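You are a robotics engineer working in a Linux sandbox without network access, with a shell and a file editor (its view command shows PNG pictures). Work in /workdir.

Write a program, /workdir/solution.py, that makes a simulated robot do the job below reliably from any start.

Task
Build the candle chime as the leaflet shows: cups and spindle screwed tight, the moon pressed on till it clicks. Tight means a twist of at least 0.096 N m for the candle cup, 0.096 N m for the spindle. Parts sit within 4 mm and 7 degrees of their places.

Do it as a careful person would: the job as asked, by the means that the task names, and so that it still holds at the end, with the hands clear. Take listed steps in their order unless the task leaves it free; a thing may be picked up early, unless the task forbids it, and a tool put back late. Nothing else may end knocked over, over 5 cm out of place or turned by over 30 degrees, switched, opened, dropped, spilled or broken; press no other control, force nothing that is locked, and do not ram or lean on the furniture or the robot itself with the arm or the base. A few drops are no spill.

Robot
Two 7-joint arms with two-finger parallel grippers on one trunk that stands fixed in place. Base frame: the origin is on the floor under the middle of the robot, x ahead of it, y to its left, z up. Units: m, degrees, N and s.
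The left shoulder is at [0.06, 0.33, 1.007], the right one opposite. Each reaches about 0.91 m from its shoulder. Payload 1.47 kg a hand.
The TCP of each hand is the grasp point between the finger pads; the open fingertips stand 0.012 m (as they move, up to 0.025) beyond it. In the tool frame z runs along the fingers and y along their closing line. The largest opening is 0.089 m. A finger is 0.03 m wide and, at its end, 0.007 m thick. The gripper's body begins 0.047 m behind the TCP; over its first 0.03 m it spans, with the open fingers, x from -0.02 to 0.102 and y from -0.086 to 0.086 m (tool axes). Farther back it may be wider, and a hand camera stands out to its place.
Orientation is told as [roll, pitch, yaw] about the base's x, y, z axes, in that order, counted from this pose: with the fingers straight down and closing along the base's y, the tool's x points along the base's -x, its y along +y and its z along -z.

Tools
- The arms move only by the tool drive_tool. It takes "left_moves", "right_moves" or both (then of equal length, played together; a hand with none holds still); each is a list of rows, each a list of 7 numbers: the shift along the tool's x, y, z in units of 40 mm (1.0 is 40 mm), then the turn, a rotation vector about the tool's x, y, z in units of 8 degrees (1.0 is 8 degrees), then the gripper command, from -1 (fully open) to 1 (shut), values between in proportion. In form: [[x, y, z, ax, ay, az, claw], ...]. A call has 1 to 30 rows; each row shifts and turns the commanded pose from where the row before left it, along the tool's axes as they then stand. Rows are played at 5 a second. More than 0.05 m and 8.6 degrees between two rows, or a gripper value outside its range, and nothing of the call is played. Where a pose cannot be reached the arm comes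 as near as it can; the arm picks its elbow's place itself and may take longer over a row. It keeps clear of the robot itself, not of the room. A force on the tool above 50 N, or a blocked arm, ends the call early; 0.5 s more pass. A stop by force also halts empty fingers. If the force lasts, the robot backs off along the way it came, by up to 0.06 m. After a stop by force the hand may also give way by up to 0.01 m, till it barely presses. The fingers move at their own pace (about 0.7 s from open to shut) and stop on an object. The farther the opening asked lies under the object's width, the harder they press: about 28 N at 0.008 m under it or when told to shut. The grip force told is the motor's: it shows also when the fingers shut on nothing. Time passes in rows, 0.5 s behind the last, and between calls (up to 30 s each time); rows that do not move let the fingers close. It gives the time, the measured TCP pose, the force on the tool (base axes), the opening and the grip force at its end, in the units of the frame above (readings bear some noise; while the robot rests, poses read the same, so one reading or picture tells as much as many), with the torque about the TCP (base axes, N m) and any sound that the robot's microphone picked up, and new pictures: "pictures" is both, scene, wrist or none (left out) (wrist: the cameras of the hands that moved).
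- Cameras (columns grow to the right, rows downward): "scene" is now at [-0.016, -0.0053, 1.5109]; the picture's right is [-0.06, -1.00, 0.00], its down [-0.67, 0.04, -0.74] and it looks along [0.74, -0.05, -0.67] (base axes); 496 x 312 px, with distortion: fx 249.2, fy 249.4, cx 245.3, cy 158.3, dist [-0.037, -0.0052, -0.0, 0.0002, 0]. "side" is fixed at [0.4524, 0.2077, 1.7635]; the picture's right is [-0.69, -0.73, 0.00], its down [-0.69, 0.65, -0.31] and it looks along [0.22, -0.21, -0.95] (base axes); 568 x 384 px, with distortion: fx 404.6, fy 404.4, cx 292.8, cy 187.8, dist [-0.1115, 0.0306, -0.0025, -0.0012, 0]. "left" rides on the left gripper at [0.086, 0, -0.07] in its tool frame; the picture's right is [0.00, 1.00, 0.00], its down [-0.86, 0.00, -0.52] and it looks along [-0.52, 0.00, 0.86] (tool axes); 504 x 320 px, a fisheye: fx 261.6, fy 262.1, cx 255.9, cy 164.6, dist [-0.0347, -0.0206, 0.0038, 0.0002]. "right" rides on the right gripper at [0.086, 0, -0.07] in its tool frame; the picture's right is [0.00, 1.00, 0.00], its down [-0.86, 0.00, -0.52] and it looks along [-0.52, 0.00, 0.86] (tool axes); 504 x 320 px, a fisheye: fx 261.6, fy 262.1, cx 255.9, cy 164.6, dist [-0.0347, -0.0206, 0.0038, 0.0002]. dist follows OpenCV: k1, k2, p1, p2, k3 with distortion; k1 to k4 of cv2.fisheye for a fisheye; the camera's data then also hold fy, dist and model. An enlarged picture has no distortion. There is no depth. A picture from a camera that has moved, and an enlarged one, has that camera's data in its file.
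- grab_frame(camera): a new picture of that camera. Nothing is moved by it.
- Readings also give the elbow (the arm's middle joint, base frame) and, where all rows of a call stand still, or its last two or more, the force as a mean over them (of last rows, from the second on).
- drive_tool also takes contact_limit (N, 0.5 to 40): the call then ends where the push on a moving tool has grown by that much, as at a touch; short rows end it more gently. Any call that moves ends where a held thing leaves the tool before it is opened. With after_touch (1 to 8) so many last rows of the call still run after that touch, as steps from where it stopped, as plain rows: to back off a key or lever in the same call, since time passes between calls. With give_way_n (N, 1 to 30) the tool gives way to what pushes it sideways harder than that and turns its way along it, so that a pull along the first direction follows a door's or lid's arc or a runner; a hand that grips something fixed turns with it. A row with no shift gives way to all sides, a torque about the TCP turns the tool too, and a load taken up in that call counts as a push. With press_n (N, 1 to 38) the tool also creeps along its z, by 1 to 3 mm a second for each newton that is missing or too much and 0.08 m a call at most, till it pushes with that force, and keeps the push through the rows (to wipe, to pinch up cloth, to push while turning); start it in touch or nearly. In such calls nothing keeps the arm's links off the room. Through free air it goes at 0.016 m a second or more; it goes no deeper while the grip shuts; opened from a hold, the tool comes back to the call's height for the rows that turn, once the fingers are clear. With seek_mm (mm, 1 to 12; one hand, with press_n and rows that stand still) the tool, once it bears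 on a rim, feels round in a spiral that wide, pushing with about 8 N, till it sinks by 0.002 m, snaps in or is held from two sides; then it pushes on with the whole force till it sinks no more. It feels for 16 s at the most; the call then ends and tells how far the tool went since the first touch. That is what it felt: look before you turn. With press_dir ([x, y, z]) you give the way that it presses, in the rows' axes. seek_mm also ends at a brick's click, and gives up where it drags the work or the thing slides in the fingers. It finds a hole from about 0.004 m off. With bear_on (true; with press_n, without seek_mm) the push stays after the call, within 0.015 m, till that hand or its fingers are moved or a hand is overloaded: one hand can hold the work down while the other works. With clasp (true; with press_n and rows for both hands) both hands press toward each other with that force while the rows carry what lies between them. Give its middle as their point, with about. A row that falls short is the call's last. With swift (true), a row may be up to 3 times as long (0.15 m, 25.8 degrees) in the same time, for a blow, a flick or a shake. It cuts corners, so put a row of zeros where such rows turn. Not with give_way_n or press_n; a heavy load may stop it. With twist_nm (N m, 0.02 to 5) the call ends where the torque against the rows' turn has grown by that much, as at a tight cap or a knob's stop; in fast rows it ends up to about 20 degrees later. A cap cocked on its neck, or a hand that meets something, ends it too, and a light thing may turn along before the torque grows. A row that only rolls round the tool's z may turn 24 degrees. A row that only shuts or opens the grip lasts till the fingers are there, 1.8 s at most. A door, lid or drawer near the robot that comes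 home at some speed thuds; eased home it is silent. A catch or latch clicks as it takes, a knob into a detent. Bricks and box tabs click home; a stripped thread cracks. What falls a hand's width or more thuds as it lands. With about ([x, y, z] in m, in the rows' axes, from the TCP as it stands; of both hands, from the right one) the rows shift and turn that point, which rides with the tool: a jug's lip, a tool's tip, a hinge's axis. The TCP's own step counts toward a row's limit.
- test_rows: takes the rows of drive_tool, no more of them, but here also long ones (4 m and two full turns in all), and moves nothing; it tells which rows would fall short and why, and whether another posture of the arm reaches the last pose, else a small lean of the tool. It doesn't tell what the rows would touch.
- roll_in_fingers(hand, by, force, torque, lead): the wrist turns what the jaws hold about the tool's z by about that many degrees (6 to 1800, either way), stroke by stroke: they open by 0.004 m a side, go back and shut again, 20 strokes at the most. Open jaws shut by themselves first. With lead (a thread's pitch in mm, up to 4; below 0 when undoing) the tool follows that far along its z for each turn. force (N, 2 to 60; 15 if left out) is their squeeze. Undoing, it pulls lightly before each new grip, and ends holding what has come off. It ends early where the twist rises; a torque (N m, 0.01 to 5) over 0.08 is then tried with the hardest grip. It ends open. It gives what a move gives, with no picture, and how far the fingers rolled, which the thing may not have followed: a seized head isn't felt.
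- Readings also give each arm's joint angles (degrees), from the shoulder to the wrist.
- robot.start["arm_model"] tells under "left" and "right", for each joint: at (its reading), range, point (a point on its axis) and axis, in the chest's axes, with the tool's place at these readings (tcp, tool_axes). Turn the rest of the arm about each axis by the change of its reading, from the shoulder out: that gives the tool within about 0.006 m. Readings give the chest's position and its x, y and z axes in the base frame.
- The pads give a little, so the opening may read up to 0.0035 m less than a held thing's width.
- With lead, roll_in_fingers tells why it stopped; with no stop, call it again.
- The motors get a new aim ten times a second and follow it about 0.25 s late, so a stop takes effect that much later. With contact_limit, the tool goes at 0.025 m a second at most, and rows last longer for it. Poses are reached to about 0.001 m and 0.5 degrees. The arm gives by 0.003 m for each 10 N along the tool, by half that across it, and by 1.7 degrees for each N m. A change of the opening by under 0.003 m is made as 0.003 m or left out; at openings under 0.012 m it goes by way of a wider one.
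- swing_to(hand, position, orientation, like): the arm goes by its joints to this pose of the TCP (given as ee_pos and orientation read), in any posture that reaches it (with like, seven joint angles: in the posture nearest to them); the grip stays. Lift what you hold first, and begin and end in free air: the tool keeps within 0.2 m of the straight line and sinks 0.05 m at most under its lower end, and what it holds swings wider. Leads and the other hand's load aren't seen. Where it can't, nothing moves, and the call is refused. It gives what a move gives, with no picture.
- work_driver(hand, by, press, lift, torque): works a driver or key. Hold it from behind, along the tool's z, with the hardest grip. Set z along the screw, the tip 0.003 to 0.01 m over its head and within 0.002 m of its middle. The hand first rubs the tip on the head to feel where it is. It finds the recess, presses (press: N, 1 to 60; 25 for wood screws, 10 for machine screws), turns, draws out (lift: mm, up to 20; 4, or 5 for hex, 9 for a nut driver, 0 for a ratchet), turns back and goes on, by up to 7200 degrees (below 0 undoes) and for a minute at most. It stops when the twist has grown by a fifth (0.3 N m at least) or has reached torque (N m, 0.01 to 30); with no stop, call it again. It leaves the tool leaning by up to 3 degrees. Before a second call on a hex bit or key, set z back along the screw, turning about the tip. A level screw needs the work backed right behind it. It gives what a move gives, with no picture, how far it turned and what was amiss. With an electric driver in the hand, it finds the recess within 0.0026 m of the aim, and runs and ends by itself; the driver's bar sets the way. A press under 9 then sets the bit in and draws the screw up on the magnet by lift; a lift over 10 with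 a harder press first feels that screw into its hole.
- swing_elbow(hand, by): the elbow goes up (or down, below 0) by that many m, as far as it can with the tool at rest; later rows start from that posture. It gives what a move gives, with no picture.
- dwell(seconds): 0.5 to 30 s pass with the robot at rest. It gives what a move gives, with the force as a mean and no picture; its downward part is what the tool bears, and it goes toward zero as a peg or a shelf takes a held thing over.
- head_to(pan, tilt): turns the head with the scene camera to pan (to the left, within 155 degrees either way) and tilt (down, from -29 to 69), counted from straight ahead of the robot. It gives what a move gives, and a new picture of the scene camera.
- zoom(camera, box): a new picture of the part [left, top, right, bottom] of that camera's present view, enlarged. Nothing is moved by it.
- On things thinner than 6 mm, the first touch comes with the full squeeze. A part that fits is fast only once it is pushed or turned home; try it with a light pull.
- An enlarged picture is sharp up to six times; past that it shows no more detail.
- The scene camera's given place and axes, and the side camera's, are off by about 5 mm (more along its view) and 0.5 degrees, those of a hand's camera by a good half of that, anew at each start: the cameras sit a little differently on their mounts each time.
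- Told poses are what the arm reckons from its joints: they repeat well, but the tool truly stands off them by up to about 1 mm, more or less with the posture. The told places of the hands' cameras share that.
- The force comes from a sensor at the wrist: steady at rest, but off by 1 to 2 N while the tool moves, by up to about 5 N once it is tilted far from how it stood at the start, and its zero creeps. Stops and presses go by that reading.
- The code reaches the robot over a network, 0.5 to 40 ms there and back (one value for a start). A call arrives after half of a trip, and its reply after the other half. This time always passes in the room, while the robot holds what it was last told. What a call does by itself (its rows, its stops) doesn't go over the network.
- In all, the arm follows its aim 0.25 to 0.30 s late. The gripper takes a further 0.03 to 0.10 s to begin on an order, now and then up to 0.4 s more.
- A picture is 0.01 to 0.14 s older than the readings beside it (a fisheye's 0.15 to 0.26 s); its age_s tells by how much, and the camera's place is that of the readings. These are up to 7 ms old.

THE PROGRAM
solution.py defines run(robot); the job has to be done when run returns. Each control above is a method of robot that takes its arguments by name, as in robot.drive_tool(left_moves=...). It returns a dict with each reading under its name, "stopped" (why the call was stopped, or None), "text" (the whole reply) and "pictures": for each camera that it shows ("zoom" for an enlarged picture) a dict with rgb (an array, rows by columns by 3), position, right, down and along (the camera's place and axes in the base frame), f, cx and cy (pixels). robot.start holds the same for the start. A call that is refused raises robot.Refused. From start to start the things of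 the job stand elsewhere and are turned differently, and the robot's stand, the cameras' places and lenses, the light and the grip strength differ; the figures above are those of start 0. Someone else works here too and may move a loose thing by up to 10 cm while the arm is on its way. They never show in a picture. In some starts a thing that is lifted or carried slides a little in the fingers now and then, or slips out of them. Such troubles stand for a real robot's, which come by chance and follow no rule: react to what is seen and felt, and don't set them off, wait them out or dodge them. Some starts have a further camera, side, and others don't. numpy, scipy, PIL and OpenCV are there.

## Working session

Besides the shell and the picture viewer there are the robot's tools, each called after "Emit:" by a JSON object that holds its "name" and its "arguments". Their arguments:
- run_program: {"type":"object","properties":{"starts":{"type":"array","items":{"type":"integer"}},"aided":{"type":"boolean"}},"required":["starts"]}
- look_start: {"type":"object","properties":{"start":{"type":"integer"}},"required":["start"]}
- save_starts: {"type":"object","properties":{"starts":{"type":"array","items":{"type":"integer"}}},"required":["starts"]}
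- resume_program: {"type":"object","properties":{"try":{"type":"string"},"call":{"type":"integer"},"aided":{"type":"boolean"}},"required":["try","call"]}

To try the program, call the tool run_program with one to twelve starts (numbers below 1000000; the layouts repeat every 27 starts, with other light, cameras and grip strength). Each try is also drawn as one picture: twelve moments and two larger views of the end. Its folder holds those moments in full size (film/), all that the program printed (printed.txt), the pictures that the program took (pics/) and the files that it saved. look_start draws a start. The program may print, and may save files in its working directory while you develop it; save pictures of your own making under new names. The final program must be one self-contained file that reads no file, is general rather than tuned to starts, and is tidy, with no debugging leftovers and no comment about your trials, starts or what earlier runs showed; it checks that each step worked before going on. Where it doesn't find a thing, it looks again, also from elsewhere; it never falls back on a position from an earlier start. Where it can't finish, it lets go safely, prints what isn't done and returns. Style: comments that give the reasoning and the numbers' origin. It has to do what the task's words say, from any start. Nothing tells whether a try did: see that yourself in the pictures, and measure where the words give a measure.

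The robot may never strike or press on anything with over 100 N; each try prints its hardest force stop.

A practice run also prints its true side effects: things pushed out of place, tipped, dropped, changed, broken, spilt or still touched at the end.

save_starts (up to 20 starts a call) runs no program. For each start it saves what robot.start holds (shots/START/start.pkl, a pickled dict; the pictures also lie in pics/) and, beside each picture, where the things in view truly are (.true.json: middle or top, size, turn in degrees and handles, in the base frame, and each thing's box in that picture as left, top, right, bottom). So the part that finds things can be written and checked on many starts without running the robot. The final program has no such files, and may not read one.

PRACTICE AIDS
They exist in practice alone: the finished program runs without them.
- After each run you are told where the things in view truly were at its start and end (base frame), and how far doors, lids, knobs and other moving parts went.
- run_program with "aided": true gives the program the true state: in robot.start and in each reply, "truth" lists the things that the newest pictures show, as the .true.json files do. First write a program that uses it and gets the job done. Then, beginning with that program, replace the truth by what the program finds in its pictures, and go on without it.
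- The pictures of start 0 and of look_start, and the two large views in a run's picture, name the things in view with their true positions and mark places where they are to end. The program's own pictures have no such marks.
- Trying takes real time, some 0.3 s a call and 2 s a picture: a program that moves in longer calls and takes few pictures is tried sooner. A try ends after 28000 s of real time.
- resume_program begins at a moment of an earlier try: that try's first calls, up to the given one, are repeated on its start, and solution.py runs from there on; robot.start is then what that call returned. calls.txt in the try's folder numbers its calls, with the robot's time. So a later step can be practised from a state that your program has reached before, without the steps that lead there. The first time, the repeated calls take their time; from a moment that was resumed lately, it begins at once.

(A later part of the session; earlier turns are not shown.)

```bash
cd /workdir; cat src/f_plan.py; cat src/b_kit.py
```

```text
# ------------------------------------------------------------------ planning

HOVER = 15 * MM         # over the top of a seat, while the part's place in the fingers is still unsure


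@dataclass
class Plan:
    """How one arm holds a part along a path."""
    arm: Arm
    grip: Grip
    centre: np.ndarray      # of where the pads bear, in the part's frame
    hold: np.ndarray        # the tool's pose in the part's frame
    opening: float          # mm, to reach round the part and to let go of it
    path: np.ndarray        # the part's poses, from where it is taken to where it is let go
    cost: float

    @property
    def tools(self):
        """The tool's poses along the path, and stood off from both its ends."""
        tools = self.path @ self.hold
        return np.concatenate([tools, tools[[0, -1]] @ move(z=-STAND_OFF)])


def shortfall(value, least, wanted, weight=1):
    """A cost: 0 from the wanted value up, the weight at the least, and steep and forbidding below that."""
    short = np.maximum(wanted - value, 0) / (wanted - least)
    return np.where(short > 1, FORBIDDEN * np.minimum(short, 8), weight * short ** 2)


def plan_hold(arm, kind, grip, leans, path_of, space, rival=None):
    """The best way for the arm to hold the part by this grip, leaned within a range, along one of the paths.

    path_of(rows of three numbers from 0 to 1) gives stacks of the part's poses and a cost for each.
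    The rival, a Space in the part's frame, is the other hand while that holds the part too.
    """
    bearable, tip = grip.points(kind.mesh), fingertip(grip.width) * MM
    points = apply(grip.frame, bearable)
    skin = thinned(kind.mesh.skin, kind.mesh.radius / 20 + MM)
    backs = move(z=-STAND_OFF * np.array([0.25, 0.6, 1]))

    def decode(rows):
        heading, lean, x, z, pad_x, pad_z, margin = rows.T[:7]
        heading = 180 * (abs(heading) > 90) if grip.flat else heading
        hold = grip.frame @ move(x, 0, z) @ tool_axes(heading, lean) @ move(-pad_x, 0, -pad_z)
        # The pads are 30 by 37 mm, less 1.5 mm for errors. The length that they bear on steadies the part.
        x, _, z = np.moveaxis(apply(inverse(hold), points), -1, 0)
        bears = np.clip(np.min([15 * MM - abs(x), tip - z, z - tip + 37 * MM], 0) / (1.5 * MM) - 0.5, 0, 1) + 1e-9
        centre = bears @ points / bears.sum(1, keepdims=True)
        steady = np.sqrt(12 * dot(bears, length(points - centre[:, None]) ** 2) / (bears.sum(1) + 0.5))
        return centre, steady, hold, grip.width + 2 * margin, *path_of(rows[:, 7:])

    def cost(rows, bar):
        centre, steady, hold, opening, path, total = decode(rows)
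        whole = length(np.ptp(points, axis=0))
        total = total + shortfall(steady, min(5 * MM, 0.35 * whole), min(22 * MM, 0.9 * whole), 2)
        # Friction alone bears the weight's torque about the closing line.
        tools = path @ hold[:, None]
        overhang = (path[:, 0, :3, :3] @ (kind.mesh.middle * UP - centre)[..., None])[..., 0]
        total += (dot(np.cross(UP, tools[:, 0, :3, 1]), overhang) / 0.02) ** 2
        # Also wanted: 7 mm between each open finger and the part, little lean, and an easy posture.
        total += shortfall(rows[:, 6], 2, 7, 0.7) + 0.3 * (wrap(rows[:, 1], 180) / 60) ** 2
        total += 0.3 * (apart(tools, arm.home)[1] / 120).mean(1) ** 2
        ends = tools[:, [0, -1]]
        tools = np.concatenate([tools, (ends[:, :, None] @ backs).reshape(len(rows), -1, 4, 4)], 1)
        total += shortfall(-arm.strain(tools).max(1), -0.9, 0, 2)

        def fits(i):
            """The part must not stand out of the gripped width near the pads."""
            return shortfall(gaps(hold[i], hand_boxes(grip.width + 5), skin).min(1), 1.2 * MM, 2.3 * MM)

        def passes(back, i):
            return shortfall(gaps(hold[i] @ back, hand_boxes(opening[i]), skin).min(1), MM, 2 * MM, 0.3)

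        def clears_rival(back, width, i):
            gap = gaps(hold[i] @ back, hand_boxes(width[i]), rival.points) - rival.radii
            return shortfall(gap.min(1), MM, 6 * MM)

        def clears(poses, width, wanted, i):
            return shortfall(space.clearance(arm, poses[i], width[i]), MM, wanted, 0.5)

        # The dearer checks come last, and only for the rows that may still win.
        shut = np.full(len(rows), grip.width)
        meetings = ((np.eye(4), shut), (np.eye(4), opening), (backs[1], opening)) if rival else ()
        checks = [fits, *(partial(clears_rival, *each) for each in meetings),
                  *(partial(passes, back) for back in backs),
                  *(partial(clears, poses, shut, 5 * MM) for poses in ends.swapaxes(0, 1)),
                  *(partial(clears, poses, opening, 6 * MM) for poses in tools.swapaxes(0, 1))]
        for check in checks:
            i = total < min(bar, np.sort(total)[:100][-1] + FORBIDDEN)
            total[i] += check(i) if i.any() else 0
            total[~i] += FORBIDDEN
        return total

    (x_low, _, z_low), (x_high, _, z_high) = bearable.min(0), bearable.max(0)
    rows, value = search(cost, (-180, leans[0], x_low, z_low, -14 * MM, tip - 30 * MM, 2.5, 0, 0, 0),
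                         (180, leans[1], x_high, z_high, 14 * MM, tip, 8, 1, 1, 1), first=2000, batch=200, rounds=12)
    centre, _, hold, opening, path, _ = decode(rows[None])
    return Plan(arm, grip, centre[0], hold[0], max(opening[0], 13), path[0], value)


def best_plan(arms, thing, grips, path_of, space, rival=None):
    """The best plan of any arm, grip and lean, likeliest first; None if none is allowed."""
    best, arms = None, sorted(arms, key=lambda arm: length(thing.middle - arm.shoulder))
    # Leans count from the part's own top, so one that lies upside down is reached half a turn further round.
    start = path_of(np.zeros((1, 3)))[0][0, 0]
    for leans, grip, arm in itertools.product(np.array(((-10, 40), (40, 95), (-75, -10))), grips, arms):
        upside_down = (start @ grip.frame)[2, 2] < -0.5
        plan = plan_hold(arm, thing.kind, grip, leans + 180 * upside_down, path_of, space, rival)
        if plan.cost < (best.cost if best else FORBIDDEN):
            best = plan
        if best and best.cost < 1.5:
            break
    return best


def lifting(thing):
    """The path that lifts the thing out of where it is."""
    start = thing.pose
    path = pose(np.outer((0, 0.5, 1), start[:3, 2] if thing.sunk else UP) * (thing.sunk * MM + HOVER)) @ start
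    return lambda u: (np.repeat(path[None], len(u), 0), np.zeros(len(u)))


def lowering(seat):
    """Paths that lower a part into the seat, turned in any way that looks the same."""
    kind, period = seat.kind, seat.kind.period

    def path_of(u):
        spins = 360 * u[:, 0] - 180
        if 0 < period < 360:
            spins = period * np.floor(spins / period)
        # A part that has no such way may go on turned all the same, at the price of turning it right later.
        price = np.minimum(abs(spins) / 5, 1 + abs(spins) / 180) * (period == 360)
        # Where the hand can't follow it all the way, a part may be let go a little early; it then slides home.
        early = u[:, 1] * min(0.3 * kind.depth, 6) * (not kind.short)
        heights = vector(kind.depth + HOVER / MM, (kind.depth + kind.short) / 2 + early, kind.short + early)
        return seat.home @ turn(z=spins[:, None]) @ move(z=heights * MM), price + early / 4
    return path_of


def carrying(thing, seat):
    """Paths that lift the thing and lower it into the seat."""
    def path_of(u):
        (up, _), (down, cost) = lifting(thing)(u), lowering(seat)(u)
        return np.concatenate([up, down], 1), cost
    return path_of


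def twisting(thing, degrees):
    """Paths that turn the thing about its axis: by the degrees, or by as much of them as the arm can in one stroke."""
    def path_of(u):
        sweep = np.sign(degrees) * np.minimum(abs(degrees), 30 + 130 * u[:, 0])
        return thing.pose @ turn(z=np.outer(sweep, np.linspace(0, 1, 7))), 4 - 4 * abs(sweep) / min(abs(degrees), 160)
    return path_of


def ease(arm, tools, opening, space, wanted):
    """What it costs the arm to be at each tool pose, and stood off from it, with the wanted gap to everything."""
    total = 0.3 * (apart(tools, arm.home)[1] / 120) ** 2
    for T in (tools, tools @ move(z=-STAND_OFF)):
        total += shortfall(-arm.strain(T), -0.9, 0, 2)
        i = total < 3 * FORBIDDEN
        total[i] += shortfall(space.clearance(arm, T[i], opening, laden=False), wanted / 4, wanted)
    return total


def rival_of(plan):
    """The hand of a plan, shut, open and on its way back, in the part's frame."""
    hands = [(plan.hold @ move(z=-back), hand_boxes(width))
             for back, width in ((0, plan.grip.width), (0, plan.opening), (0.02, plan.opening))]
    return Space(None, filling(hands, 3 * MM), [plan.centre])


def meeting(plans, kind, middle, space, peril):
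    """Where in the air, over the table near its middle, two hands can both hold the part; None if nowhere."""
    def part(rows):
        return pose(rows[:, :3]) @ turn(*rows[:, 3:].T) @ pose(-kind.mesh.middle)

    def cost(rows, _):
        # Where a slip does little harm; and each arm on its own side, so that the forearms don't cross.
        total = 25 * peril(rows[:, :3]) + shortfall(space.room(rows[:, :3]) - kind.mesh.radius, 0.01, 0.04)
        spread = sum(np.sign(plan.arm.shoulder[1]) * plan.arm.links(part(rows) @ plan.hold)[1][:, 1] for plan in plans)
        total += shortfall(spread, 0.2, 0.4)
        return total + sum(ease(plan.arm, part(rows) @ plan.hold, plan.opening, space, 0.03) for plan in plans)

    rows, value = search(cost, np.r_[middle + (-0.13, -0.3, 0.08), -180, -90, -180],
                         np.r_[middle + (0.05, 0.3, 0.35), 180, 90, 180], first=5000, rounds=14)
    return part(rows[None])[0] if value < FORBIDDEN else None


def plan_nudge(arm, thing, space):
    """The straight push with shut fingertips that gives the thing the most room: cost, first and last tool pose."""
    skin, tip = thing.skin[::len(thing.mesh.skin) // 40], fingertip(0) * MM
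    floor = space.ground(thing.middle[None])[0]
    corners = vector(*grid((-15, 15), (-7.5, 7.5)).T) * MM

    def decode(rows):
        way, back, far, heading, lean, tilt = rows.T
        ahead, axes = turn(z=way)[:, :3, 0], tool_axes(heading, lean) @ turn(x=tilt)
        tips = thing.middle - ahead * back[:, None]
        tips[:, 2] = floor + HOVER / 2 - apply(axes, corners)[..., 2].min(1)
        return pose(tips) @ axes @ move(z=-tip), ahead, far[:, None] * ahead

    def cost(rows, _):
        start, ahead, push = decode(rows)
        gap = gaps(move(z=-HOVER / 2) @ start, hand_boxes(0), skin).min(1)
        moved = push - ahead * gap[:, None]
        # What counts is room over the thing, where the hand's body will be; and to push with the fingers' broad side.
        goal = thing.middle + moved
        total = shortfall(gap, 2 * MM, 5 * MM) + shortfall(space.room(goal + 0.06 * UP), 0.02, 0.12, 6)
        total += 2 * arm.strain(pose(goal) @ tool_axes(0, 0)) + dot(start[:, :3, 0], ahead) ** 2
        total += (rows[:, 1] - 0.01) / 0.02     # a push on a long part's end easily misses it
        shares = np.linspace(0, 1, 5)
        total += np.max([ease(arm, pose(share * push) @ start, 0, space, 6 * MM) for share in shares], 0)
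        room = np.min([space.room(skin + share * moved[:, None]).min(1) for share in shares], 0)
        total += FORBIDDEN * (room < min(space.room(skin).min() - MM, 5 * MM))
        # It must end well on the ground that it lies on, and no nearer the table's edge, whose place is not known.
        uneven = (abs(space.ground(goal[:, None] + around(0, thing.mesh.radius)) - floor) > MM).any(1)
        return total + FORBIDDEN * (uneven | (goal[:, 0] < min(thing.middle[0], arm.home[0, 3])))

    rows, value = search(cost, (-180, 0.01, 0.03, -180, -20, -30), (180, 0.02 + thing.mesh.radius, 0.1, 180, 45, 30),
                         first=3000, rounds=12)
    start, _, push = decode(rows[None])
    return value, start[0], pose(push[0]) @ start[0]


# ------------------------------------------------------------------- the kit
# Sizes are in mm, measured on close pictures of the parts. A part's frame has
# its origin in the middle of its underside and z up, as it sits in the chime.

@dataclass(frozen=True)
class Grip:
    """A stretch of a part, along z, that the pads may close on (mm)."""
    low: float
    high: float
    width: float
    flat: bool = False      # two faces across the part's y; else a round stretch
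    at: float = 0           # where a round stretch's axis lies along the part's x
    seats: bool = True      # not so if the stretch has to pass through the seat
    level: bool = False     # the faces are the underside and the top of a plate; y and z then change places

    @property
    def frame(self):
        return move(z=self.width / 2 * MM) @ turn(x=90) if self.level else np.eye(4)

    def points(self, mesh):
        """Where the pads can bear, seen along their closing line, in the grip's frame."""
        if not self.flat:
            return vector(self.at, 0, np.linspace(self.low, self.high, 40)) * MM
        skin = apply(inverse(self.frame), mesh.skin)
        _, y, z = skin.T / MM
        return skin[(abs(y - self.width / 2) < 0.3) & (z >= self.low) & (z <= self.high)] * (1, 0, 1)


@dataclass(eq=False)
class Kind:
    name: str
    colour: str
    mesh: Mesh
    period: float = 0       # it looks the same after this turn about z; 0 if round
    grips: tuple = ()       # a thread is tightened by the first
    depth: float = 0        # mm from first meeting its seat to sitting home
    short: float = 0        # mm of that which a thread or a catch holds back
    play: tuple = ()        # of the joint: mm sideways, degrees of tilt, degrees of spin
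    lies: tuple = ((0, 0),)  # its ways to rest on a table: (spin, tilt) pairs
    holder: Mesh = None     # what it first stands on or in, in the part's frame
    raised: float = 0       # mm that this holder keeps it over the mat
    sunk: float = 0         # mm that it must rise to be out of this holder

    @property
    def spins_freely(self):
        return bool(self.play) and self.play[2] > 5


def base_mesh():
    rounded = [(82 + 2 * np.cos(a), 6 + 2 * np.sin(a)) for a in np.linspace(0, np.pi / 2, 5)]
    studs = [lathe([(2.6, 8), (2.6, 15), (2, 16), (0, 16)], at, 18) for at in STUDS]
    socket = square([(13, 8), (13, 29), (12, 30), (7.85, 30), (6.35, 28.5), (6.35, 8), (0, 8)])
    return Mesh(lathe([(0, 0), (83, 0), (84, 1), *rounded, (0, 8)], sides=120), socket, *studs)


def column_mesh():
    rings = [corner for z in (30, 36, 101.5, 107.5) for corner in ((7.5, z - 2), (8.2, z), (7.5, z + 2))]
    return Mesh(square([(0, 0), (6, 0), (6, 24), (0, 24)]),
                lathe([(0, 24), (7.5, 24), *rings, (7.5, 113.6), (11, 116.6), (11, 119.6), (0, 119.6)]),
                square([(5, 119.6), (5, 122.7), (4, 124), (0, 124)]),
                lathe([(2.8, 124), (2.8, 133.8), (2.2, 135), (0, 135)], sides=18))


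def bar_mesh():
    posts = [lathe([(5, 4.5), (5, 22), (1.9, 22), (1.9, 31.6), (0.6, 34), (0, 34)], (x, 0), 24) for x in (-52, 52)]
    return Mesh(prism([(5.3, 5.3, 0), (62, 10, 0), (62, 10, 4.5), (5.3, 5.3, 4.5), (5.3, 5.3, 0)]), *posts)


def carrier_mesh():
    eye = lathe([(2.2, 0), (6.5, 0), (6.5, 10), (3.3, 10), (2.2, 8.8), (2.2, 0)], (78, 0), 24)
    spokes = [turned(solid, z=a) for a in EYES for solid in (eye, box(32.5, 4, 0, 2, (39.5, 0)))]
    return Mesh(lathe([(2.65, 0), (8, 0), (8, 16), (2.65, 16), (2.65, 0)]), *spokes)


def striker_mesh():
    a, r = np.arange(10) * 36 * DEG, np.tile([15, 7.3], 5)
    return Mesh(lathe([(0, 0), (1.75, 0), (1.75, 63), (6, 63), (6, 66), (1.75, 66), (1.75, 75), (0, 75)], sides=24),
                plate(np.c_[r * np.sin(a), 80.6 + r * np.cos(a)], 2, (0, 80.6)))


def vane_mesh():
    blade = plate([(7, -2.1), (50, -11.1), (54, -7.9), (54, 7.9), (50, 11.1), (7, 2.1)], 1, (30, 0))
    blades = [turned(turned(blade, x=112) + (0, 0, 5.5), z=a) for a in range(0, 360, 45)]
    return Mesh(lathe([(2.65, 0), (8, 0), (8, 21), (2.65, 21), (2.65, 0)]), *blades)


def moon_mesh():
    # The crescent is a disc less a smaller one; its opening faces 30 degrees over +x.
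    back, hollow = (np.exp(1j * DEG * np.linspace(30 + horn, 390 - horn, 25)) for horn in (42, 60))
    back, hollow = 28j + 14 * back, 28j + 4.8 * np.exp(30j * DEG) + 10.15 * hollow
    crescent = np.stack([vector(rim.real, y, rim.imag)
                         for rim, y in ((back, -1.15), (back, 1.15), (hollow, 1.15), (hollow, -1.15))], 1)
    return Mesh(lathe([(0, 12), (2.5, 12), (2.5, 1), (3.4, 0), (7, 0), (7, 12.1), (2, 15), (0, 15)]), crescent)


STUDS = np.array([(1, 1), (1, -1), (-1, 1), (-1, -1)]) * 60 / np.sqrt(2)
EYES = (90, 210, 330)
PEG = Mesh(lathe([(0, -12), (7, -12), (7, 0), (2.2, 0), (2.2, 12), (0, 12)]))

BASE = Kind("base", "brass", base_mesh(), period=90)
CUP = Kind("cup", "brass",
           Mesh(lathe([(0, 9), (2.7, 9), (2.7, 1), (3.7, 0), (9.5, 0), (9.5, 9.5), (14.5, 11.5), (14.5, 13),
                       (10.55, 13), (10.55, 31), (7.9, 31), (6.65, 29.6), (6.65, 13), (0, 13)])),
           grips=(Grip(14, 31, 21), Grip(0, 9.5, 19)), depth=8, short=3, play=(0.2, 0.5, 0),
           lies=((0, 0), (0, 102.5), (0, 180)))
COLUMN = Kind("column", "brass", column_mesh(), period=90,
              grips=(Grip(40, 98, 15),), depth=22, play=(0.2, 0.8, 1.5), lies=((0, 0), (0, 87.6)),
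              holder=Mesh(square([(0, -2), (17, -2), (17, 17), (7, 17), (7, 0), (0, 0)])), raised=2, sunk=17)
BAR = Kind("bell bar", "brass", bar_mesh(), period=180,
           grips=(Grip(0, 4.5, 20, flat=True), Grip(5.5, 22, 10, at=52), Grip(5.5, 22, 10, at=-52),
                  Grip(-10, 10, 4.5, flat=True, level=True)),
           depth=15.4, play=(0.3, 0.5, 2), lies=((0, 0), (0, 105.5), (0, 163)),
           holder=Mesh(*[box(4, 15, -10, 0, (x, 0)) for x in (-40, 40)]), raised=10)
SPINDLE = Kind("spindle", "brass",
               Mesh(lathe([(0, 12), (2.9, 12), (2.9, 1), (3.9, 0), (12, 0), (12, 15), (4.85, 19), (4.85, 72),
                           (2.43, 72), (2.43, 119.6), (0.8, 122), (0, 122)])),
               grips=(Grip(0, 15, 24), Grip(21, 72, 9.7)), depth=10.9, short=6.5,
               play=(0.2, 0.3, 0), lies=((0, 0), (0, 95.2)), holder=Mesh(lathe([(2.2, 0), (2.2, 10), (0, 10)])))
CANDLE = Kind("candle", "wax",
              Mesh(lathe([(0, 0), (6.15, 0), (6.15, 88), (2, 95), (0.5, 95), (0.5, 100), (0, 100)])),
              grips=(Grip(0, 88, 12.3),), depth=18, play=(0.4, 2, 0), lies=((0, 0), (0, 90)), raised=2, sunk=17)
BELL = Kind("bell", "silver",
            Mesh(lathe([(2.5, 16), (2.5, 15.3), (8, 14.8), (13.4, 12.4), (15, 10.9), (16, 8.9), (16.3, 5.8), (16.3, 0),
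                        (17.8, 0), (17.8, 5.85), (17.45, 9.3), (16.25, 11.7), (14.4, 13.6), (8.26, 16.4), (2.5, 16.9),
                        (2.5, 16)])),
            grips=(Grip(0, 9, 35.5),), depth=27.2, play=(0.5, 2, 0), lies=((0, 0), (0, 20), (0, 180)))
CARRIER = Kind("star carrier", "brass", carrier_mesh(), period=120,
               grips=(Grip(2, 16, 16),), depth=50, play=(0.2, 0.8, 10), lies=((0, 0), (0, 180)),
               holder=PEG, raised=12, sunk=16)
STRIKER = Kind("striker", "silver", striker_mesh(), period=180,
               grips=(Grip(70, 96, 2, flat=True), Grip(0, 62, 3.5, seats=False)), depth=63,
               play=(0.4, 1.5, 10), lies=((0, 86),), raised=4, sunk=63)
VANE = Kind("vane wheel", "brass", vane_mesh(), period=45,
            grips=(Grip(7, 21, 16),), depth=34, play=(0.2, 0.8, 10), lies=((0, 0), (0, 165)),
            holder=PEG, raised=12, sunk=21)
MOON = Kind("moon", "silver", moon_mesh(), period=360,
            grips=(Grip(0, 12, 14), Grip(17, 42, 2.3, flat=True)), depth=9.3, short=1, play=(0.2, 1, 10),
            lies=((15, 95.7), (165, 95.7), (0, 0)))

# Candles and strikers first stand in rows in wooden stands: kind and place along the stand.
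RACK = Kind("candle rack", "wood", Mesh(box(91, 16, 0, 19)), period=180)
BLOCK = Kind("striker block", "wood", Mesh(prism([(0, 0, 0), (72, 12, 0), (72, 12, 66), (71, 11, 67), (0, 0, 67)])),
             period=180)
SLOTS = {BLOCK: (STRIKER, (-60, 0, 60)), RACK: (CANDLE, (-75, -25, 25, 75))}

# How many there are of each; in the order of the search, large before small, since a small part fits into a large one.
COUNTS = {VANE: 1, CARRIER: 1, BAR: 1, COLUMN: 1, SPINDLE: 1, CANDLE: 4, STRIKER: 3, CUP: 4, BELL: 2, MOON: 1}

# The kit lies on a board with a green mat; the tray's origin is in the middle of the mat's top.
MAT_HEIGHT, TRAY_HALF = 9 * MM, np.array([164, 379]) * MM
TRAY = Kind("tray", "mat", Mesh(prism([(164, 379, -9), (164, 379, -1), (158, 373, -1), (158, 373, 0), (156, 371, 0)])))
PLATE = (84 * MM, 8 * MM)   # the base plate's radius and height
```

```bash
cd /workdir; cat exp_caught.py; ls runs/036_start18 runs/036_start18/pics | head -40; cat runs/036_start18/printed.txt; sed -n 455,475p runs/035_start18/calls.txt | cut -c1-200; cat dev.py | head -80
```

```text
def run(robot):
    import pickle
    st = robot.start
    print({k: st[k] for k in st if k.startswith('left_') or k in ('t', 'stopped')})
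    out = robot.grab_frame(camera='left'); out = robot.grab_frame(camera='right')
    robot.zoom(camera='scene', box=[130, 60, 270, 150])
    robot.zoom(camera='left', box=[130, 20, 380, 260])
    arm = Arm.__new__(Arm); arm.robot, arm.name, arm.reading, arm.load, arm.heard = robot, 'left', st, None, ''
    arm.aim, arm.opening = arm.told, 6
    print('rest', arm.feel(arm.aim[:3, 3]), arm.told[:3, 3])
    a0 = arm.aim
    for limit, step in ((3, 2), (5, 25), (8, 25)):
        ok = arm.slide(move(0.01, -0.025, 0) @ a0, step * MM, contact_limit=limit)
        print(limit, step, ok, arm.reading['stopped'], (arm.told - a0)[:3, 3] / MM, arm.read('force'), arm.reading['t'])
        arm.slide(a0, 3 * MM, rest=3); print(' back', arm.read('force'), arm.width)
    robot.zoom(camera='left', box=[130, 20, 380, 260])
runs/036_start18:
calls.txt
film
film.png
pics
printed.txt
solution.py

runs/036_start18/pics:
517_left.json
517_left.png
518_right.json
518_right.png
519_zoom.json
519_zoom.png
520_zoom.json
520_zoom.png
528_zoom.json
528_zoom.png
{'stopped': None, 't': 1015.7, 'left_ee_pos': [0.6679, 0.2339, 0.8642], 'left_orientation': [0.3, 18.2, 90.4], 'left_force': [0.9, -0.3, -3.2], 'left_torque': [0.01, 0.13, -0.04], 'left_width': 0.0148, 'left_gripper_force': 22.3, 'left_joint angles': [-8.7, 34.0, 15.1, 90.2, 11.9, 56.3, -92.4], 'left_elbow': [0.2651, 0.348, 1.222]}
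rest (array([ 0.88, -0.18, -3.25]), array([-0.01,  0.16, -0.05])) [0.67 0.23 0.86]
3 2 False stopped in row 8 (left hand): the force on the tool changed by as much as was asked; the commanded pose now lies on the row's line, as far along as the tool got [ 4.1 -9.5 -0.5] [ 0.3  0.9 -4.2] 1019.0
 back [ 1.4 -0.5 -2.6] 14.8
5 25 False stopped in row 2 (left hand): the force on the tool changed by as much as was asked; the commanded pose now lies on the row's line, as far along as the tool got [  4.2 -10.3  -0.1] [ 0.7  1.2 -3.8] 1022.5
 back [ 1.  -0.6 -2.8] 14.8
8 25 False stopped in row 2 (left hand): the force on the tool changed by as much as was asked; the commanded pose now lies on the row's line, as far along as the tool got [ 4.1 -9.4 -0.3] [ 0.9  2.3 -3.7] 1026.0
 back [ 1.2 -0.3 -3.4] 14.8
455 993.6 s zoom
456 993.6 s zoom
457 993.6 s zoom
458 999.3 s drive_tool
459 1000.2 s drive_tool
460 1003.8 s drive_tool
461 1003.8 s zoom
462 1004.9 s drive_tool
463 1007.9 s drive_tool
464 1008.8 s drive_tool
465 1010.6 s drive_tool
466 1015.7 s drive_tool
467 1019.2 s drive_tool
468 1022.1 s drive_tool
469 1025.5 s drive_tool
470 1029.4 s drive_tool
471 1029.4 s zoom
472 1029.4 s zoom
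473 1029.4 s zoom
474 1032.5 s drive_tool
475 1032.5 s zoom


# ================================================================ DEV HARNESS
import pickle, time as _time, os as _os, sys as _sys
np.set_printoptions(precision=2, suppress=True, linewidth=170)
_G = globals()
def _names():
    d = {}
    for k, v in _G.items():
        if isinstance(v, (Kind, Mesh)): d[id(v)] = k
        if isinstance(v, Kind):
            d[id(v.mesh)] = k + '.mesh'
            if v.holder: d[id(v.holder)] = k + '.holder'
    return d
def save(path, obj):
    names = _names()
    class P(pickle.Pickler):
        def persistent_id(self, o):
            if hasattr(type(o), 'IS_ROBOT'): return 'ROBOT'
            if isinstance(o, type) and _G.get(o.__name__) is o: return o.__name__
            return names.get(id(o))
        def reducer_override(self, o):
            if isinstance(o, View):
                return _G['View'], (dict(rgb=o.rgb, f=o.f, cx=o.centre[0], cy=o.centre[1]), o.links, o.screens, o.palette)
            return NotImplemented
    with open(path, 'wb') as f: P(f).dump(obj)
def load(path, robot=None):
    class U(pickle.Unpickler):
        def persistent_load(self, n):
            if n == 'View': return lambda a, b, c, d=None: View(a, b, c, d)
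            return robot if n == 'ROBOT' else eval(n, _G)
    with open(path, 'rb') as f: return U(f).load()
class Spy:
    """Counts calls, keeps the last reply and the truth."""
    IS_ROBOT = True
    def __init__(s, robot): s.r, s.start, s.Refused, s.n, s.t, s.truth, s.log = robot, robot.start, robot.Refused, 0, 0, [], open('log.txt', 'w', 1)
    def __getattr__(s, name):
        f = getattr(s.r, name)
        def call(**k):
            out = f(**k); s.n += 1; s.t = out.get('t', s.t); s.truth = out.get('truth') or s.truth
            h = 'left' if 'left_moves' in k else 'right' if 'right_moves' in k else None
            if h:
                known = ('left', 'right', 't:', 'chest', 'head', 'stopped', 'truth')
                extra = ' '.join(x for x in out['text'].split('\n') if not x.startswith(known))
                print(s.n, 't', out['t'], h[0], len(k[h + '_moves']), {a: b for a, b in k.items() if 'moves' not in a} or '', 'p', out[h + '_ee_pos'], 'F', out.get(h + '_mean force', out[h + '_force']),
                      'T', out[h + '_torque'], 'w', out[h + '_width'], 'j', np.round(out[h + '_joint angles']).astype(int).tolist(), (out['stopped'] or '')[:150], extra[:200], file=s.log)
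            else: print(s.n, name, k, *([out['t'], np.round(out[k['hand'] + '_joint angles']).astype(int).tolist(), out[k['hand'] + '_ee_pos'], out['stopped'] or ''] if 'hand' in k else []), file=s.log)
            return out
        return call
JOB = None; DEBUG_SEEK = False
def note(robot, *a, views=None, things=None, plan=None, quiet=0):
    if quiet: return
    if a[0] == 'TROUBLE' and not isinstance(a[1], Trouble):
        import traceback; print(traceback.format_exc()[-900:])
    if plan:
        p = plan; T = p.path[[0, -1]] @ p.hold
        a += (p.arm.name, 'w', p.grip.width, 'cost %.1f lean %.0f' % (p.cost, np.arctan2(p.hold[2, 0], -p.hold[2, 2]) / DEG), 'head', wrap(bearing(T[:, :3, 1]) + 90).round(), 'centre', (p.centre / MM).round(1), 'op %.0f' % p.opening)
    print('##', *a, file=robot.log if robot else None)
    if a[0] == 'TROUBLE': print('call', robot.n, end=' ')
    if views and robot:
        others = [t for t in JOB.things if t not in things]
        sheet('v%04d_%s.jpg' % (robot.n, a[0]), [draw(v, things, others) for v in views], len(views))
        save('m%04d.pk' % robot.n, (JOB, views, things))
def draw(view, things, around=(), scale=1):
    im = cv2.resize(view.rgb, None, fx=scale, fy=scale, interpolation=cv2.INTER_CUBIC).copy()
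    sc = view.screens_of([*things, *around])
    for t in things:
        p = view.outline(t.mesh, t.pose, sc, 300)
        for u, v in (view.pixels(apply(t.pose, t.mesh.points[p])) + .5) * scale - .5:
            cv2.circle(im, (int(round(u)), int(round(v))), 0, (255, 0, 0), -1)
    return im
def sheet(path, ims, cols):
    from PIL import Image
    h, w = max(i.shape[0] for i in ims), max(i.shape[1] for i in ims)
    o = Image.new('RGB', (w * cols, h * -(-len(ims) // cols)))
    for k, i in enumerate(ims): o.paste(Image.fromarray(i), (w * (k % cols), h * (k // cols)))
    o.save(path, quality=92)
STOP_AFTER, SKIP, GO_ON = 99, (), False
def dev_run(robot, checkpoint=None):
    import traceback
```

```bash
cd /workdir; cat src/c_vision.py
```

```text
# -------------------------------------------------------------------- vision

# Steps in colour are taken as a share of the brightness, so that an edge is as strong in the shade as in the light.
DARK = 25           # added to all levels, or the grain in black would count as edges
SPREAD = {"mat": 0.04, "table": 0.04, "wood": 0.05, "silver": 0.06, "wax": 0.09, "brass": 0.12}     # of each chroma
FAINT_EDGE = 0.04   # the share per pixel at which an edge counts half: four times the grain


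class Link:
    """A rigid transform: its nominal value and a correction that pictures can find."""

    def __init__(self, nominal):
        self.nominal, self.correction = nominal, np.zeros(6)

    @property
    def pose(self):
        return self.nominal @ shift(self.correction)

    def accept(self):
        """Takes the corrected value as the nominal one."""
        self.nominal, self.correction = self.pose, np.zeros(6)


def leeway(mm=0, degrees=0):
    """How uncertain a link is along and about its three axes."""
    return np.r_[np.broadcast_to(mm, 3) * MM, np.broadcast_to(degrees, 3) * DEG]


class Chain:
    """Something placed by links in series, which it may share with other things."""

    def pose_with(self, changes):
        T = np.eye(4)
        for link in self.links:
            T = T @ link.nominal @ shift(link.correction + changes.get(link, 0))
        return T

    @property
    def pose(self):
        return self.pose_with({})

    def twists(self, link):
        """How the link's six corrections move the world: columns of (velocity at the origin, rotation)."""
        T = np.eye(4)
        for each in self.links[:self.links.index(link)]:
            T = T @ each.pose
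        R, pivot = (T @ link.nominal)[:3, :3], (T @ link.pose)[:3, 3]
        return np.block([[R, np.cross(pivot, R.T).T], [np.zeros((3, 3)), R]])


class Thing(Chain):
    def __init__(self, kind, links, mesh=None):
        self.kind, self.links, self.mesh = kind, links, mesh or kind.mesh
        self.sunk = 0           # mm that it must rise along its axis to be out of what it stands in or on

    @property
    def middle(self):
        return apply(self.pose, self.mesh.middle[None])[0]

    @property
    def skin(self):
        return apply(self.pose, self.mesh.skin)

    @property
    def triangles(self):
        return apply(self.pose, self.mesh.triangles)


def camera_pose(picture):
    axes = np.c_[picture["right"], picture["down"], picture["along"]]
    return pose(picture["position"], Rotation.from_matrix(axes).as_matrix())


def sample(image, pixels):
    """The image's values at the pixels; zero outside it."""
    # OpenCV takes a table of pixels with under 32767 rows and columns.
    count = pixels.size // 2
    table = np.resize(pixels.astype(np.float32), (count // 256 + 1, 256, 2))
    values = cv2.remap(image, table, None, cv2.INTER_LINEAR).reshape((-1,) + image.shape[2:])
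    return values[:count].reshape(pixels.shape[:-1] + image.shape[2:])


class View(Chain):
    """An enlarged (so undistorted) picture. Its links: where the hand or head stood, then those of the camera."""

    def __init__(self, picture, links, screens, palette):
        self.links, self.palette = links, palette
        self.rgb, self.f, self.centre = picture["rgb"], picture["f"], np.array([picture["cx"], picture["cy"]])
        self.image = cv2.GaussianBlur(self.rgb.astype(np.float32) + DARK, (0, 0), 1.0)
        self.free, self.fields = np.ones(self.rgb.shape[:2], np.float32), {}
        self.update()
        self.screens = screens[length(screens.mean(1) - self.eye) > 0.04]   # the hands, but not this camera's housing

    def update(self):
        T = self.pose
        self.eye, self.axes = T[:3, 3], T[:3, :3]

    def pixels(self, points):
        q = (points - self.eye) @ self.axes
        return q[..., :2] / np.maximum(q[..., 2:], MM) * self.f + self.centre

    def rays(self, pixels):
        return np.c_[(pixels - self.centre) / self.f, np.ones(len(pixels))] @ self.axes.T

    def shows(self, pixels, border=3):
        return ((pixels > border) & (pixels < np.array(self.rgb.shape[1::-1]) - 1 - border)).all(-1)

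    def hidden(self, points, triangles):
        """Which points lie behind a triangle, by more than the 0.6 mm that a surface hides its own outline."""
        rays, corners = unit(points - self.eye), triangles - self.eye
        normals = np.cross(corners[:, 1] - corners[:, 0], corners[:, 2] - corners[:, 0])
        offsets = dot(normals, corners[:, 0])
        seen, spots = self.pixels(triangles), self.pixels(points)
        use = (offsets < 0) & (seen.max(1) >= spots.min(0)).all(1) & (seen.min(1) <= spots.max(0)).all(1)
        corners, normals, offsets = corners[use], normals[use], offsets[use]
        within = np.ones((len(rays), len(corners)), bool)
        for k in range(3):
            within &= rays @ unit(np.cross(corners[:, k], corners[:, k - 1])).T > -1e-7
        i, j = np.nonzero(within)
        slope = np.minimum(dot(rays[i], normals[j]), -1e-15)
        behind = length(points[i] - self.eye) - offsets[j] / slope
        covered = (behind > 0.6 * MM) & (behind * -slope > 0.05 * MM * length(normals[j]))
        return np.isin(np.arange(len(rays)), i[covered])

    def outline(self, mesh, T, screens, most):
        """Indices of edge pieces that this view should show, evenly spread over the picture."""
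        i = mesh.edges_from(apply(inverse(T), self.eye[None])[0])
        points = apply(T, mesh.points[i])
        pixels = self.pixels(points)
        run = np.cumsum(length(self.pixels(points + mesh.along[i] @ T[:3, :3].T) - pixels) * self.shows(pixels))
        if len(run) == 0 or run[-1] < 10:
            return i[:0]
        k = np.unique(np.searchsorted(run, np.arange(1, run[-1], max(2, run[-1] / most))))
        return i[k] if screens is None else i[k[~self.hidden(points[k], screens)]]

    def screens_of(self, things):
        return np.concatenate([self.screens, *(thing.triangles for thing in things)])

    @cached_property
    def chroma(self):
        """Log of red over green and of green over blue: the same in light and shade, and shifted as one by a cast."""
        return -np.diff(np.log(self.image), axis=2)

    @cached_property
    def paint(self):
        """For each colour of the palette, and for "other", how likely each pixel is of it."""
        fits = {name: np.exp(-0.5 * (length(self.chroma - colour) / SPREAD[name]) ** 2)
                for name, colour in self.palette.items()}
        fits["other"] = np.full(self.free.shape, 0.01)      # it wins from three spreads off every known colour
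        return {name: (fit / sum(fits.values())).astype(np.float32) for name, fit in fits.items()}

    def painted(self, colour, points):
        """How likely the picture shows the colour at the points; where it shows them not, an even guess."""
        pixels = self.pixels(points)
        return 0.4 + sample(self.free, pixels) * (sample(self.paint[colour], pixels) - 0.4)

    @cached_property
    def edges(self):
        """The picture's edges as thin lines, with their direction as a doubled angle."""
        dx, dy = (cv2.Sobel(self.image, cv2.CV_32F, *d, scale=1 / 8) / self.image for d in ((1, 0), (0, 1)))
        doubled = ((dx + 1j * dy) ** 2).sum(2)
        strength, across = np.abs(doubled), np.exp(0.5j * np.angle(doubled))
        here, step = np.indices(strength.shape)[::-1].transpose(1, 2, 0), np.dstack([across.real, across.imag])
        ridge = (strength >= sample(strength, here + step)) & (strength > sample(strength, here - step))
        return np.dstack([doubled.real, doubled.imag]) * (ridge / (strength + FAINT_EDGE ** 2))[..., None]

    def field(self, blur):
        """The unexplained edges, spread by the blur, and where the picture is still unexplained."""
        if blur not in self.fields:
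            spread = cv2.GaussianBlur(self.edges * self.free[..., None], (0, 0), blur) * blur * 2.5
            self.fields[blur] = np.dstack([spread, self.free]).astype(np.float32)
        return self.fields[blur]

    def explain(self, triangles):
        """Blanks these triangles, and 3 pixels round them for the blur of their edges."""
        covered = np.zeros(self.free.shape, np.uint8)
        for corners in self.pixels(triangles[((triangles - self.eye) @ self.axes[:, 2] > 0.01).all(1)]):
            cv2.fillConvexPoly(covered, np.rint(corners).astype(np.int32), 1)
        self.free, self.fields = self.free * (1 - cv2.dilate(covered, np.ones((7, 7), np.uint8))), {}

    def agreement(self, mesh, pieces, T, blur):
        """Per piece, how well the picture has an edge there that runs its way.

        That is 1 at best and about 0 on clutter; a piece that is out of sight counts a little over clutter.
        """
        pixels = self.pixels(apply(T, mesh.points[pieces]))
        x, y = np.moveaxis(unit(self.pixels(apply(T, mesh.points[pieces] + mesh.along[pieces])) - pixels), -1, 0)
        found = sample(self.field(blur), pixels)
        return np.clip((y * y - x * x) * found[..., 0] - 2 * x * y * found[..., 1], -0.3, 1) + 0.1 * (1 - found[..., 2])

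    def edges_across(self, pixels, normals, reach):
        """Along each normal: the places of the steps in colour, and their strengths from 0 to 1."""
        k = np.arange(-reach - 2, reach + 3)
        path, along = pixels[:, None] + normals[:, None] * k[:, None], normals[:, None] @ [[0, -1], [1, 0]]
        colour = sum(sample(self.image, path + side * along) for side in (-2, 0, 2)) / 3
        # A step and its two neighbours are divided by the same brightness, lest the peak slide to the dark side.
        change, level = (colour[:, 2:] - colour[:, :-2]) / 2, np.maximum(colour[:, 2:-2], DARK)
        before, at, after = (length(step / level) for step in (change[:, :-2], change[:, 1:-1], change[:, 2:]))
        peak = (at > before) & (at >= after) & self.shows(path[:, 2:-2], 4)
        places = k[2:-2] + peak * (before - after) / np.minimum(2 * (before - 2 * at + after), -1e-9)
        return places, peak * at ** 2 / (at ** 2 + FAINT_EDGE ** 2)


class Camera(Chain):
    def __init__(self, robot, name, stand):
        self.robot, self.name, self.lens = robot, name, robot.start["pictures"][name]
        # The error of the mount comes first, so that it turns about the TCP.
        self.mount, self.palette = Link(np.eye(4)), {}
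        self.links = [self.mount, Link(inverse(stand) @ camera_pose(self.lens))]

    def shoot(self, stand, points, screens):
        """An enlarged picture that takes in the points. The lens's distortion is small enough for a margin to cover."""
        q = apply(inverse(stand.pose @ self.pose), points)
        off_axis = np.minimum(angle(q, UP), 80) * DEG
        radius = self.lens["f"] * (off_axis if self.lens.get("model") == "fisheye" else np.tan(off_axis))
        pixels = unit(q[:, :2]) * radius[:, None] + (self.lens["cx"], self.lens["cy"])
        size = np.array(self.lens["rgb"].shape[1::-1])
        # A box under a sixth of the picture shows no more detail.
        half = np.clip(np.ptp(pixels, axis=0) / 2 + 5, size / 12, size / 2)
        middle = np.clip((pixels.min(0) + pixels.max(0)) / 2, half, size - half)
        reply = self.robot.zoom(camera=self.name, box=np.rint(np.r_[middle - half, middle + half]).astype(int).tolist())
        return View(reply["pictures"]["zoom"], [stand, *self.links], screens, self.palette)


def scan(thing, views, ranges, around=()):
    """Searches the links, within their ranges, for where the thing's outline meets the most edges.

    Gives the blur used, in pixels: the result is good to about that.
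    """
    links, span = list(ranges), np.concatenate(list(ranges.values()))
    outlines = [(view, view.outline(thing.mesh, thing.pose, view.screens_of([thing, *around]), 150)) for view in views]
    outlines = [(view, pieces) for view, pieces in outlines if len(pieces)]
    if not outlines:
        return 1
    # About eight blurs to the range, so that the first random samples can't all miss the peak.
    reach = max(span.reshape(-1, 6)[:, :3].max(), span.reshape(-1, 6)[:, 3:].max() * thing.mesh.radius)
    blurs = [int(np.clip(reach * view.f / length(thing.middle - view.eye) / 8, 2, 8)) for view, _ in outlines]

    def cost(rows, _):
        T = thing.pose_with(dict(zip(links, np.split(rows * span, len(links), axis=1))))
        scores = [view.agreement(thing.mesh, pieces, T, blur) for (view, pieces), blur in zip(outlines, blurs)]
        return 0.02 * dot(rows, rows * (span > 0)) - np.hstack(scores).mean(1)

    best, _ = search(cost, -np.ones(len(span)), np.ones(len(span)), seeds=[np.zeros(len(span))])
    for link, change in zip(links, np.split(best * span, len(links))):
        link.correction = link.correction + change
    return max(blurs)


def scan_spin(thing, views, span, around=()):
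    """Turns the thing about its own z to where it fits best, and gives that turn. Each step needs its own outline."""
    link, step = thing.links[-1], min(5, 3 * MM / length(thing.mesh.skin[:, :2]).max() / DEG)
    start, spins, scores = link.pose, step * np.arange(-(span // step), span // step + 1), []
    for degrees in spins:
        link.nominal, link.correction = start @ turn(z=degrees), np.zeros(6)
        T, found = thing.pose, []
        for view in views:
            if view.shows(view.pixels(thing.middle), -200):
                pieces = view.outline(thing.mesh, T, view.screens_of([thing, *around]), 400)
                found.append(view.agreement(thing.mesh, pieces, T, 3))
        scores.append(np.concatenate([[0], *found]).mean() - 1e-4 * abs(degrees))
    link.nominal = start @ turn(z=spins[np.argmax(scores)])
    return spins[np.argmax(scores)]


def adjust(things, views, leeways, width=4, around=()):
    """Corrects the links named in leeways so that the things' outlines lie on the pictures' edges.

    Each outline point is drawn to the edges across it, the nearer the more; the
    width of that pull shrinks from the given one to a pixel, so that shadows and
    reflections close by drop out. A leeway is a standard deviation about the
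    link's nominal value. Gives, for each thing, the share of its outline that
    then lies on an edge, and the number of outline points.
    """
    links, sigma = list(leeways), np.concatenate(list(leeways.values()))
    while True:
        rows, places, strengths, owners = [], [], [], []
        for view in views:
            screens = view.screens_of([*things, *around])
            for number, thing in enumerate(things):
                T = thing.pose
                pieces = view.outline(thing.mesh, T, screens, 500)
                if not len(pieces):
                    continue
                points = apply(T, thing.mesh.points[pieces])
                pixels = view.pixels(points)
                along = view.pixels(points + thing.mesh.along[pieces] @ T[:3, :3].T) - pixels
                normals = unit(along) @ [[0, 1], [-1, 0]]
                # Pixels along the normal for each metre that the point moves, then for each twist.
                pull = np.c_[normals * view.f, -dot(normals, pixels - view.centre)] @ view.axes.T
                pull /= ((points - view.eye) @ view.axes[:, 2])[:, None]
                pull = np.c_[pull, np.cross(points, pull)]
                rows.append(np.hstack([pull @ thing.twists(link) if link in thing.links else
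                                       -pull @ view.twists(link) if link in view.links else
                                       0 * pull for link in links]))
                place, strength = view.edges_across(pixels, normals, int(2.5 * width) + 2)
                places.append(place)
                strengths.append(strength)
                owners.append(np.full(len(pieces), number))
        if not rows:
            return [(0, 0)] * len(things)
        J, places, strengths, owners = np.vstack(rows) * sigma, *map(np.concatenate, (places, strengths, owners))
        before = np.concatenate([link.correction for link in links]) / np.where(sigma > 0, sigma, np.inf)
        change = np.zeros(len(sigma))
        for w in np.repeat(np.maximum([width, 0.7 * width, 0.5 * width], 0.8), 3):
            miss = places - (J @ change)[:, None]
            weight = strengths * np.exp(-0.5 * (miss / w) ** 2)
            weight /= (weight.sum(1, keepdims=True) + 0.15) * (2 * w) ** 2
            change += np.linalg.solve((J.T * weight.sum(1)) @ J + np.eye(len(sigma)),
                                      J.T @ dot(weight, miss) - before - change)
        for link, step in zip(links, np.split(change * sigma, len(links))):
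            link.correction = link.correction + step
        for view in views:
            view.update()
        if width <= 1.5:
            met = (strengths * np.exp(-0.5 * ((places - (J @ change)[:, None]) / 1.5) ** 2)).max(1)
            counts = np.bincount(owners, minlength=len(things))
            return list(zip(np.bincount(owners, met, len(things)) / np.maximum(counts, 1), counts))
        width = max(1.5, width / 2)


def locate(thing, views, span, around=()):
    """Finds the thing within a span of its last link, keeps what it found, and gives the share of outline seen."""
    link = thing.links[-1]
    blur = scan(thing, views, {link: span}, around)
    link.accept()
    share, _ = adjust([thing], views, {link: span / 2}, 1.5 * blur, around)[0]
    link.accept()
    return share


def slack(thing, mm):
    """A leeway in which no point of the thing moves by much more than so many mm."""
    degrees = min(15, mm * MM / thing.mesh.radius / DEG)
    return leeway(mm, (degrees, degrees, degrees * (thing.kind.period > 0)))


def pinpoint(thing, views, around):
    """Locates a part that is known to about 4 mm, whatever its spin: from afar, a square foot hardly shows that."""
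    share = locate(thing, views, slack(thing, 4), around)
    if thing.kind.period and abs(scan_spin(thing, views, thing.kind.period / 2, around)) > 0:
        share = locate(thing, views, slack(thing, 4), around)
    return share


def evidence(things, views, around):
    """How much the pictures speak for the things: outline points on edges, less the 42 % that clutter can give."""
    fits = adjust(things, views, {things[0].links[0]: leeway()}, 1.5, around)
    return sum((share - 0.42) * count for share, count in fits)


# ------------------------------------------------------------------- finding

# In pictures from afar a part has a likeness of 0.15 to 0.6, by what hides it; the best false match about 0.1.
LIKELY, SURE = 0.1, 0.3


def rests(kind):
    """The ways that the kind rests on level ground: its pose, and the turn after which that looks the same."""
    if kind.holder:
        yield move(z=kind.raised * MM), kind.period
    for spun, tilt in kind.lies:
        T = turn(x=tilt) @ turn(z=spun)
        x, y, _ = apply(T, kind.mesh.middle[None])[0] * (tilt > 0)
        yield move(-x, -y, -apply(T, kind.mesh.skin)[:, 2].min()) @ T, 360 if tilt % 180 else kind.period


def likeness(kind, T, views, blur=MM, around=None):
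    """For a stack of nearby poses: the share of outline within a blur of edges, times that of skin in the right colour.

    Given the things around, only what they and the thing itself leave in sight counts; else it is a quick guess.
    """
    mesh, middle, edges, colours = kind.mesh, T[len(T) // 2], [], []
    for view in views:
        skin, screens = mesh.skin[::len(mesh.skin) // (30 if around is None else 200) + 1], None
        if around is not None:
            screens = np.concatenate([view.screens_of(around), apply(middle, mesh.triangles)])
            skin = skin[~view.hidden(apply(middle, skin), screens)]
        pieces = view.outline(mesh, middle, screens, 40 if around is None else 200)
        if len(pieces) and len(skin):
            pixels = int(np.clip(np.rint(blur * view.f / length(middle[:3, 3] - view.eye)), 1, 12))
            edges.append(view.agreement(mesh, pieces, T, pixels).mean(1))
            colours.append(view.painted(kind.colour, apply(T, skin)).mean(1))
    # What few views show is less sure.
    return np.sum(edges, 0) * np.sum(colours, 0) / (len(edges) + 0.3) ** 2 + np.zeros(len(T))


def tinted(kind, views, points, most):
    """Marks the points, so many at most, that the views show best in the kind's colour and still unexplained."""
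    pixels = [view.pixels(points) for view in views]
    tints = [cv2.GaussianBlur(view.paint[kind.colour] * view.free, (0, 0), 5) for view in views]
    tint = sum(map(sample, tints, pixels)) / (sum(sample(view.free, p) for view, p in zip(views, pixels)) + 0.5)
    return tint >= max(0.12, np.sort(tint)[-most:].min(initial=1))


def stride(kind):
    """The step between the turns that are tried: it moves the part's ends by 6 mm, twice the blur of a guess."""
    return min(20, 6 * MM / kind.mesh.radius / DEG)


def matches(kind, ways, views, spots, around):
    """The few best fits of the kind, resting in one of the ways on one of the spots, to what is still unexplained."""
    found = []
    for rest, period in ways:
        # Only where the views show its colour round its middle is it worth trying each turn.
        some = spots[tinted(kind, views, spots + apply(rest, kind.mesh.middle[None] * UP) * UP, 1500)]
        # Within a tile the outline is much the same from spot to spot.
        tiles, yaws = np.floor(some[:, :2] / 0.08) @ (1, 100), np.arange(0, max(period, 1), stride(kind))
        for tile in np.unique(tiles):
            poses = pose(some[tiles == tile]) @ turn(z=yaws[:, None]) @ rest
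            watching = [view for view in views if view.shows(view.pixels(poses[0, 0, :3, 3]), -50)]
            scores = np.array([likeness(kind, T, watching, 3 * MM) for T in poses])
            # Every turn that beats its neighbours stays in: by this quick guess, the part's mirror image may be ahead.
            peaks = scores.max(1)
            for k in np.flatnonzero((peaks >= np.roll(peaks, 1)) & (peaks >= np.roll(peaks, -1))):
                found.append((peaks[k], poses[k, scores[k].argmax()]))
    for _, T in sorted(found, key=lambda each: -each[0])[:5 + len(ways) // 2]:
        thing = Thing(kind, [Link(T)])
        locate(thing, views, slack(thing, 4), around)
        yield thing


def tumbled(kind, views, spots, around):
    """Fits of the kind at any tilt and up to 80 mm high: a fallen part may lean on another thing or lie on it."""
    spots = (spots[:, None] + np.outer(np.arange(0.004, 0.08, 0.004), UP)).reshape(-1, 3)
    ways = [(turn(x=tilt) @ turn(z=spun) @ pose(-kind.mesh.middle), 360)
            for tilt in np.arange(10, 175, max(10, stride(kind))) for spun in range(0, max(kind.period, 1), 90)]
    return matches(kind, ways, views, spots[tinted(kind, views, spots, 400)], around)


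def plausible(thing):
    """A match counts less upside down: that is rare, and it hides the part's features, so it fits too easily."""
    return 0.8 if thing.pose[2, 2] < -0.8 else 1


def seek(kind, views, spots, around, refuted=(), fallen=False):
    """The likeliest thing of this kind on the spots that is still unexplained; None if none is likely.

    A match counts less where a closer look has refuted one before. Once one is sure, no other rest is tried.
    """
    searches = [(matches, [way]) for way in rests(kind)] + [(tumbled,)] * fallen
    best, most = None, LIKELY
    for method, *ways in searches:
        for thing in method(kind, *ways, views, spots, around):
            score = likeness(kind, thing.pose[None], views, around=around)[0] * plausible(thing)
            score *= 0.7 ** sum(other.kind is kind and length(other.middle - thing.middle) < 0.01 for other in refuted)
            if score > most:
                best, most = thing, score
        note(None, quiet=not DEBUG_SEEK, *('seek', kind.name, method.__name__, round(most, 2), best and best.middle / MM, best and best.pose[:3, 2]))
        if most > SURE:
            break
    return best
```

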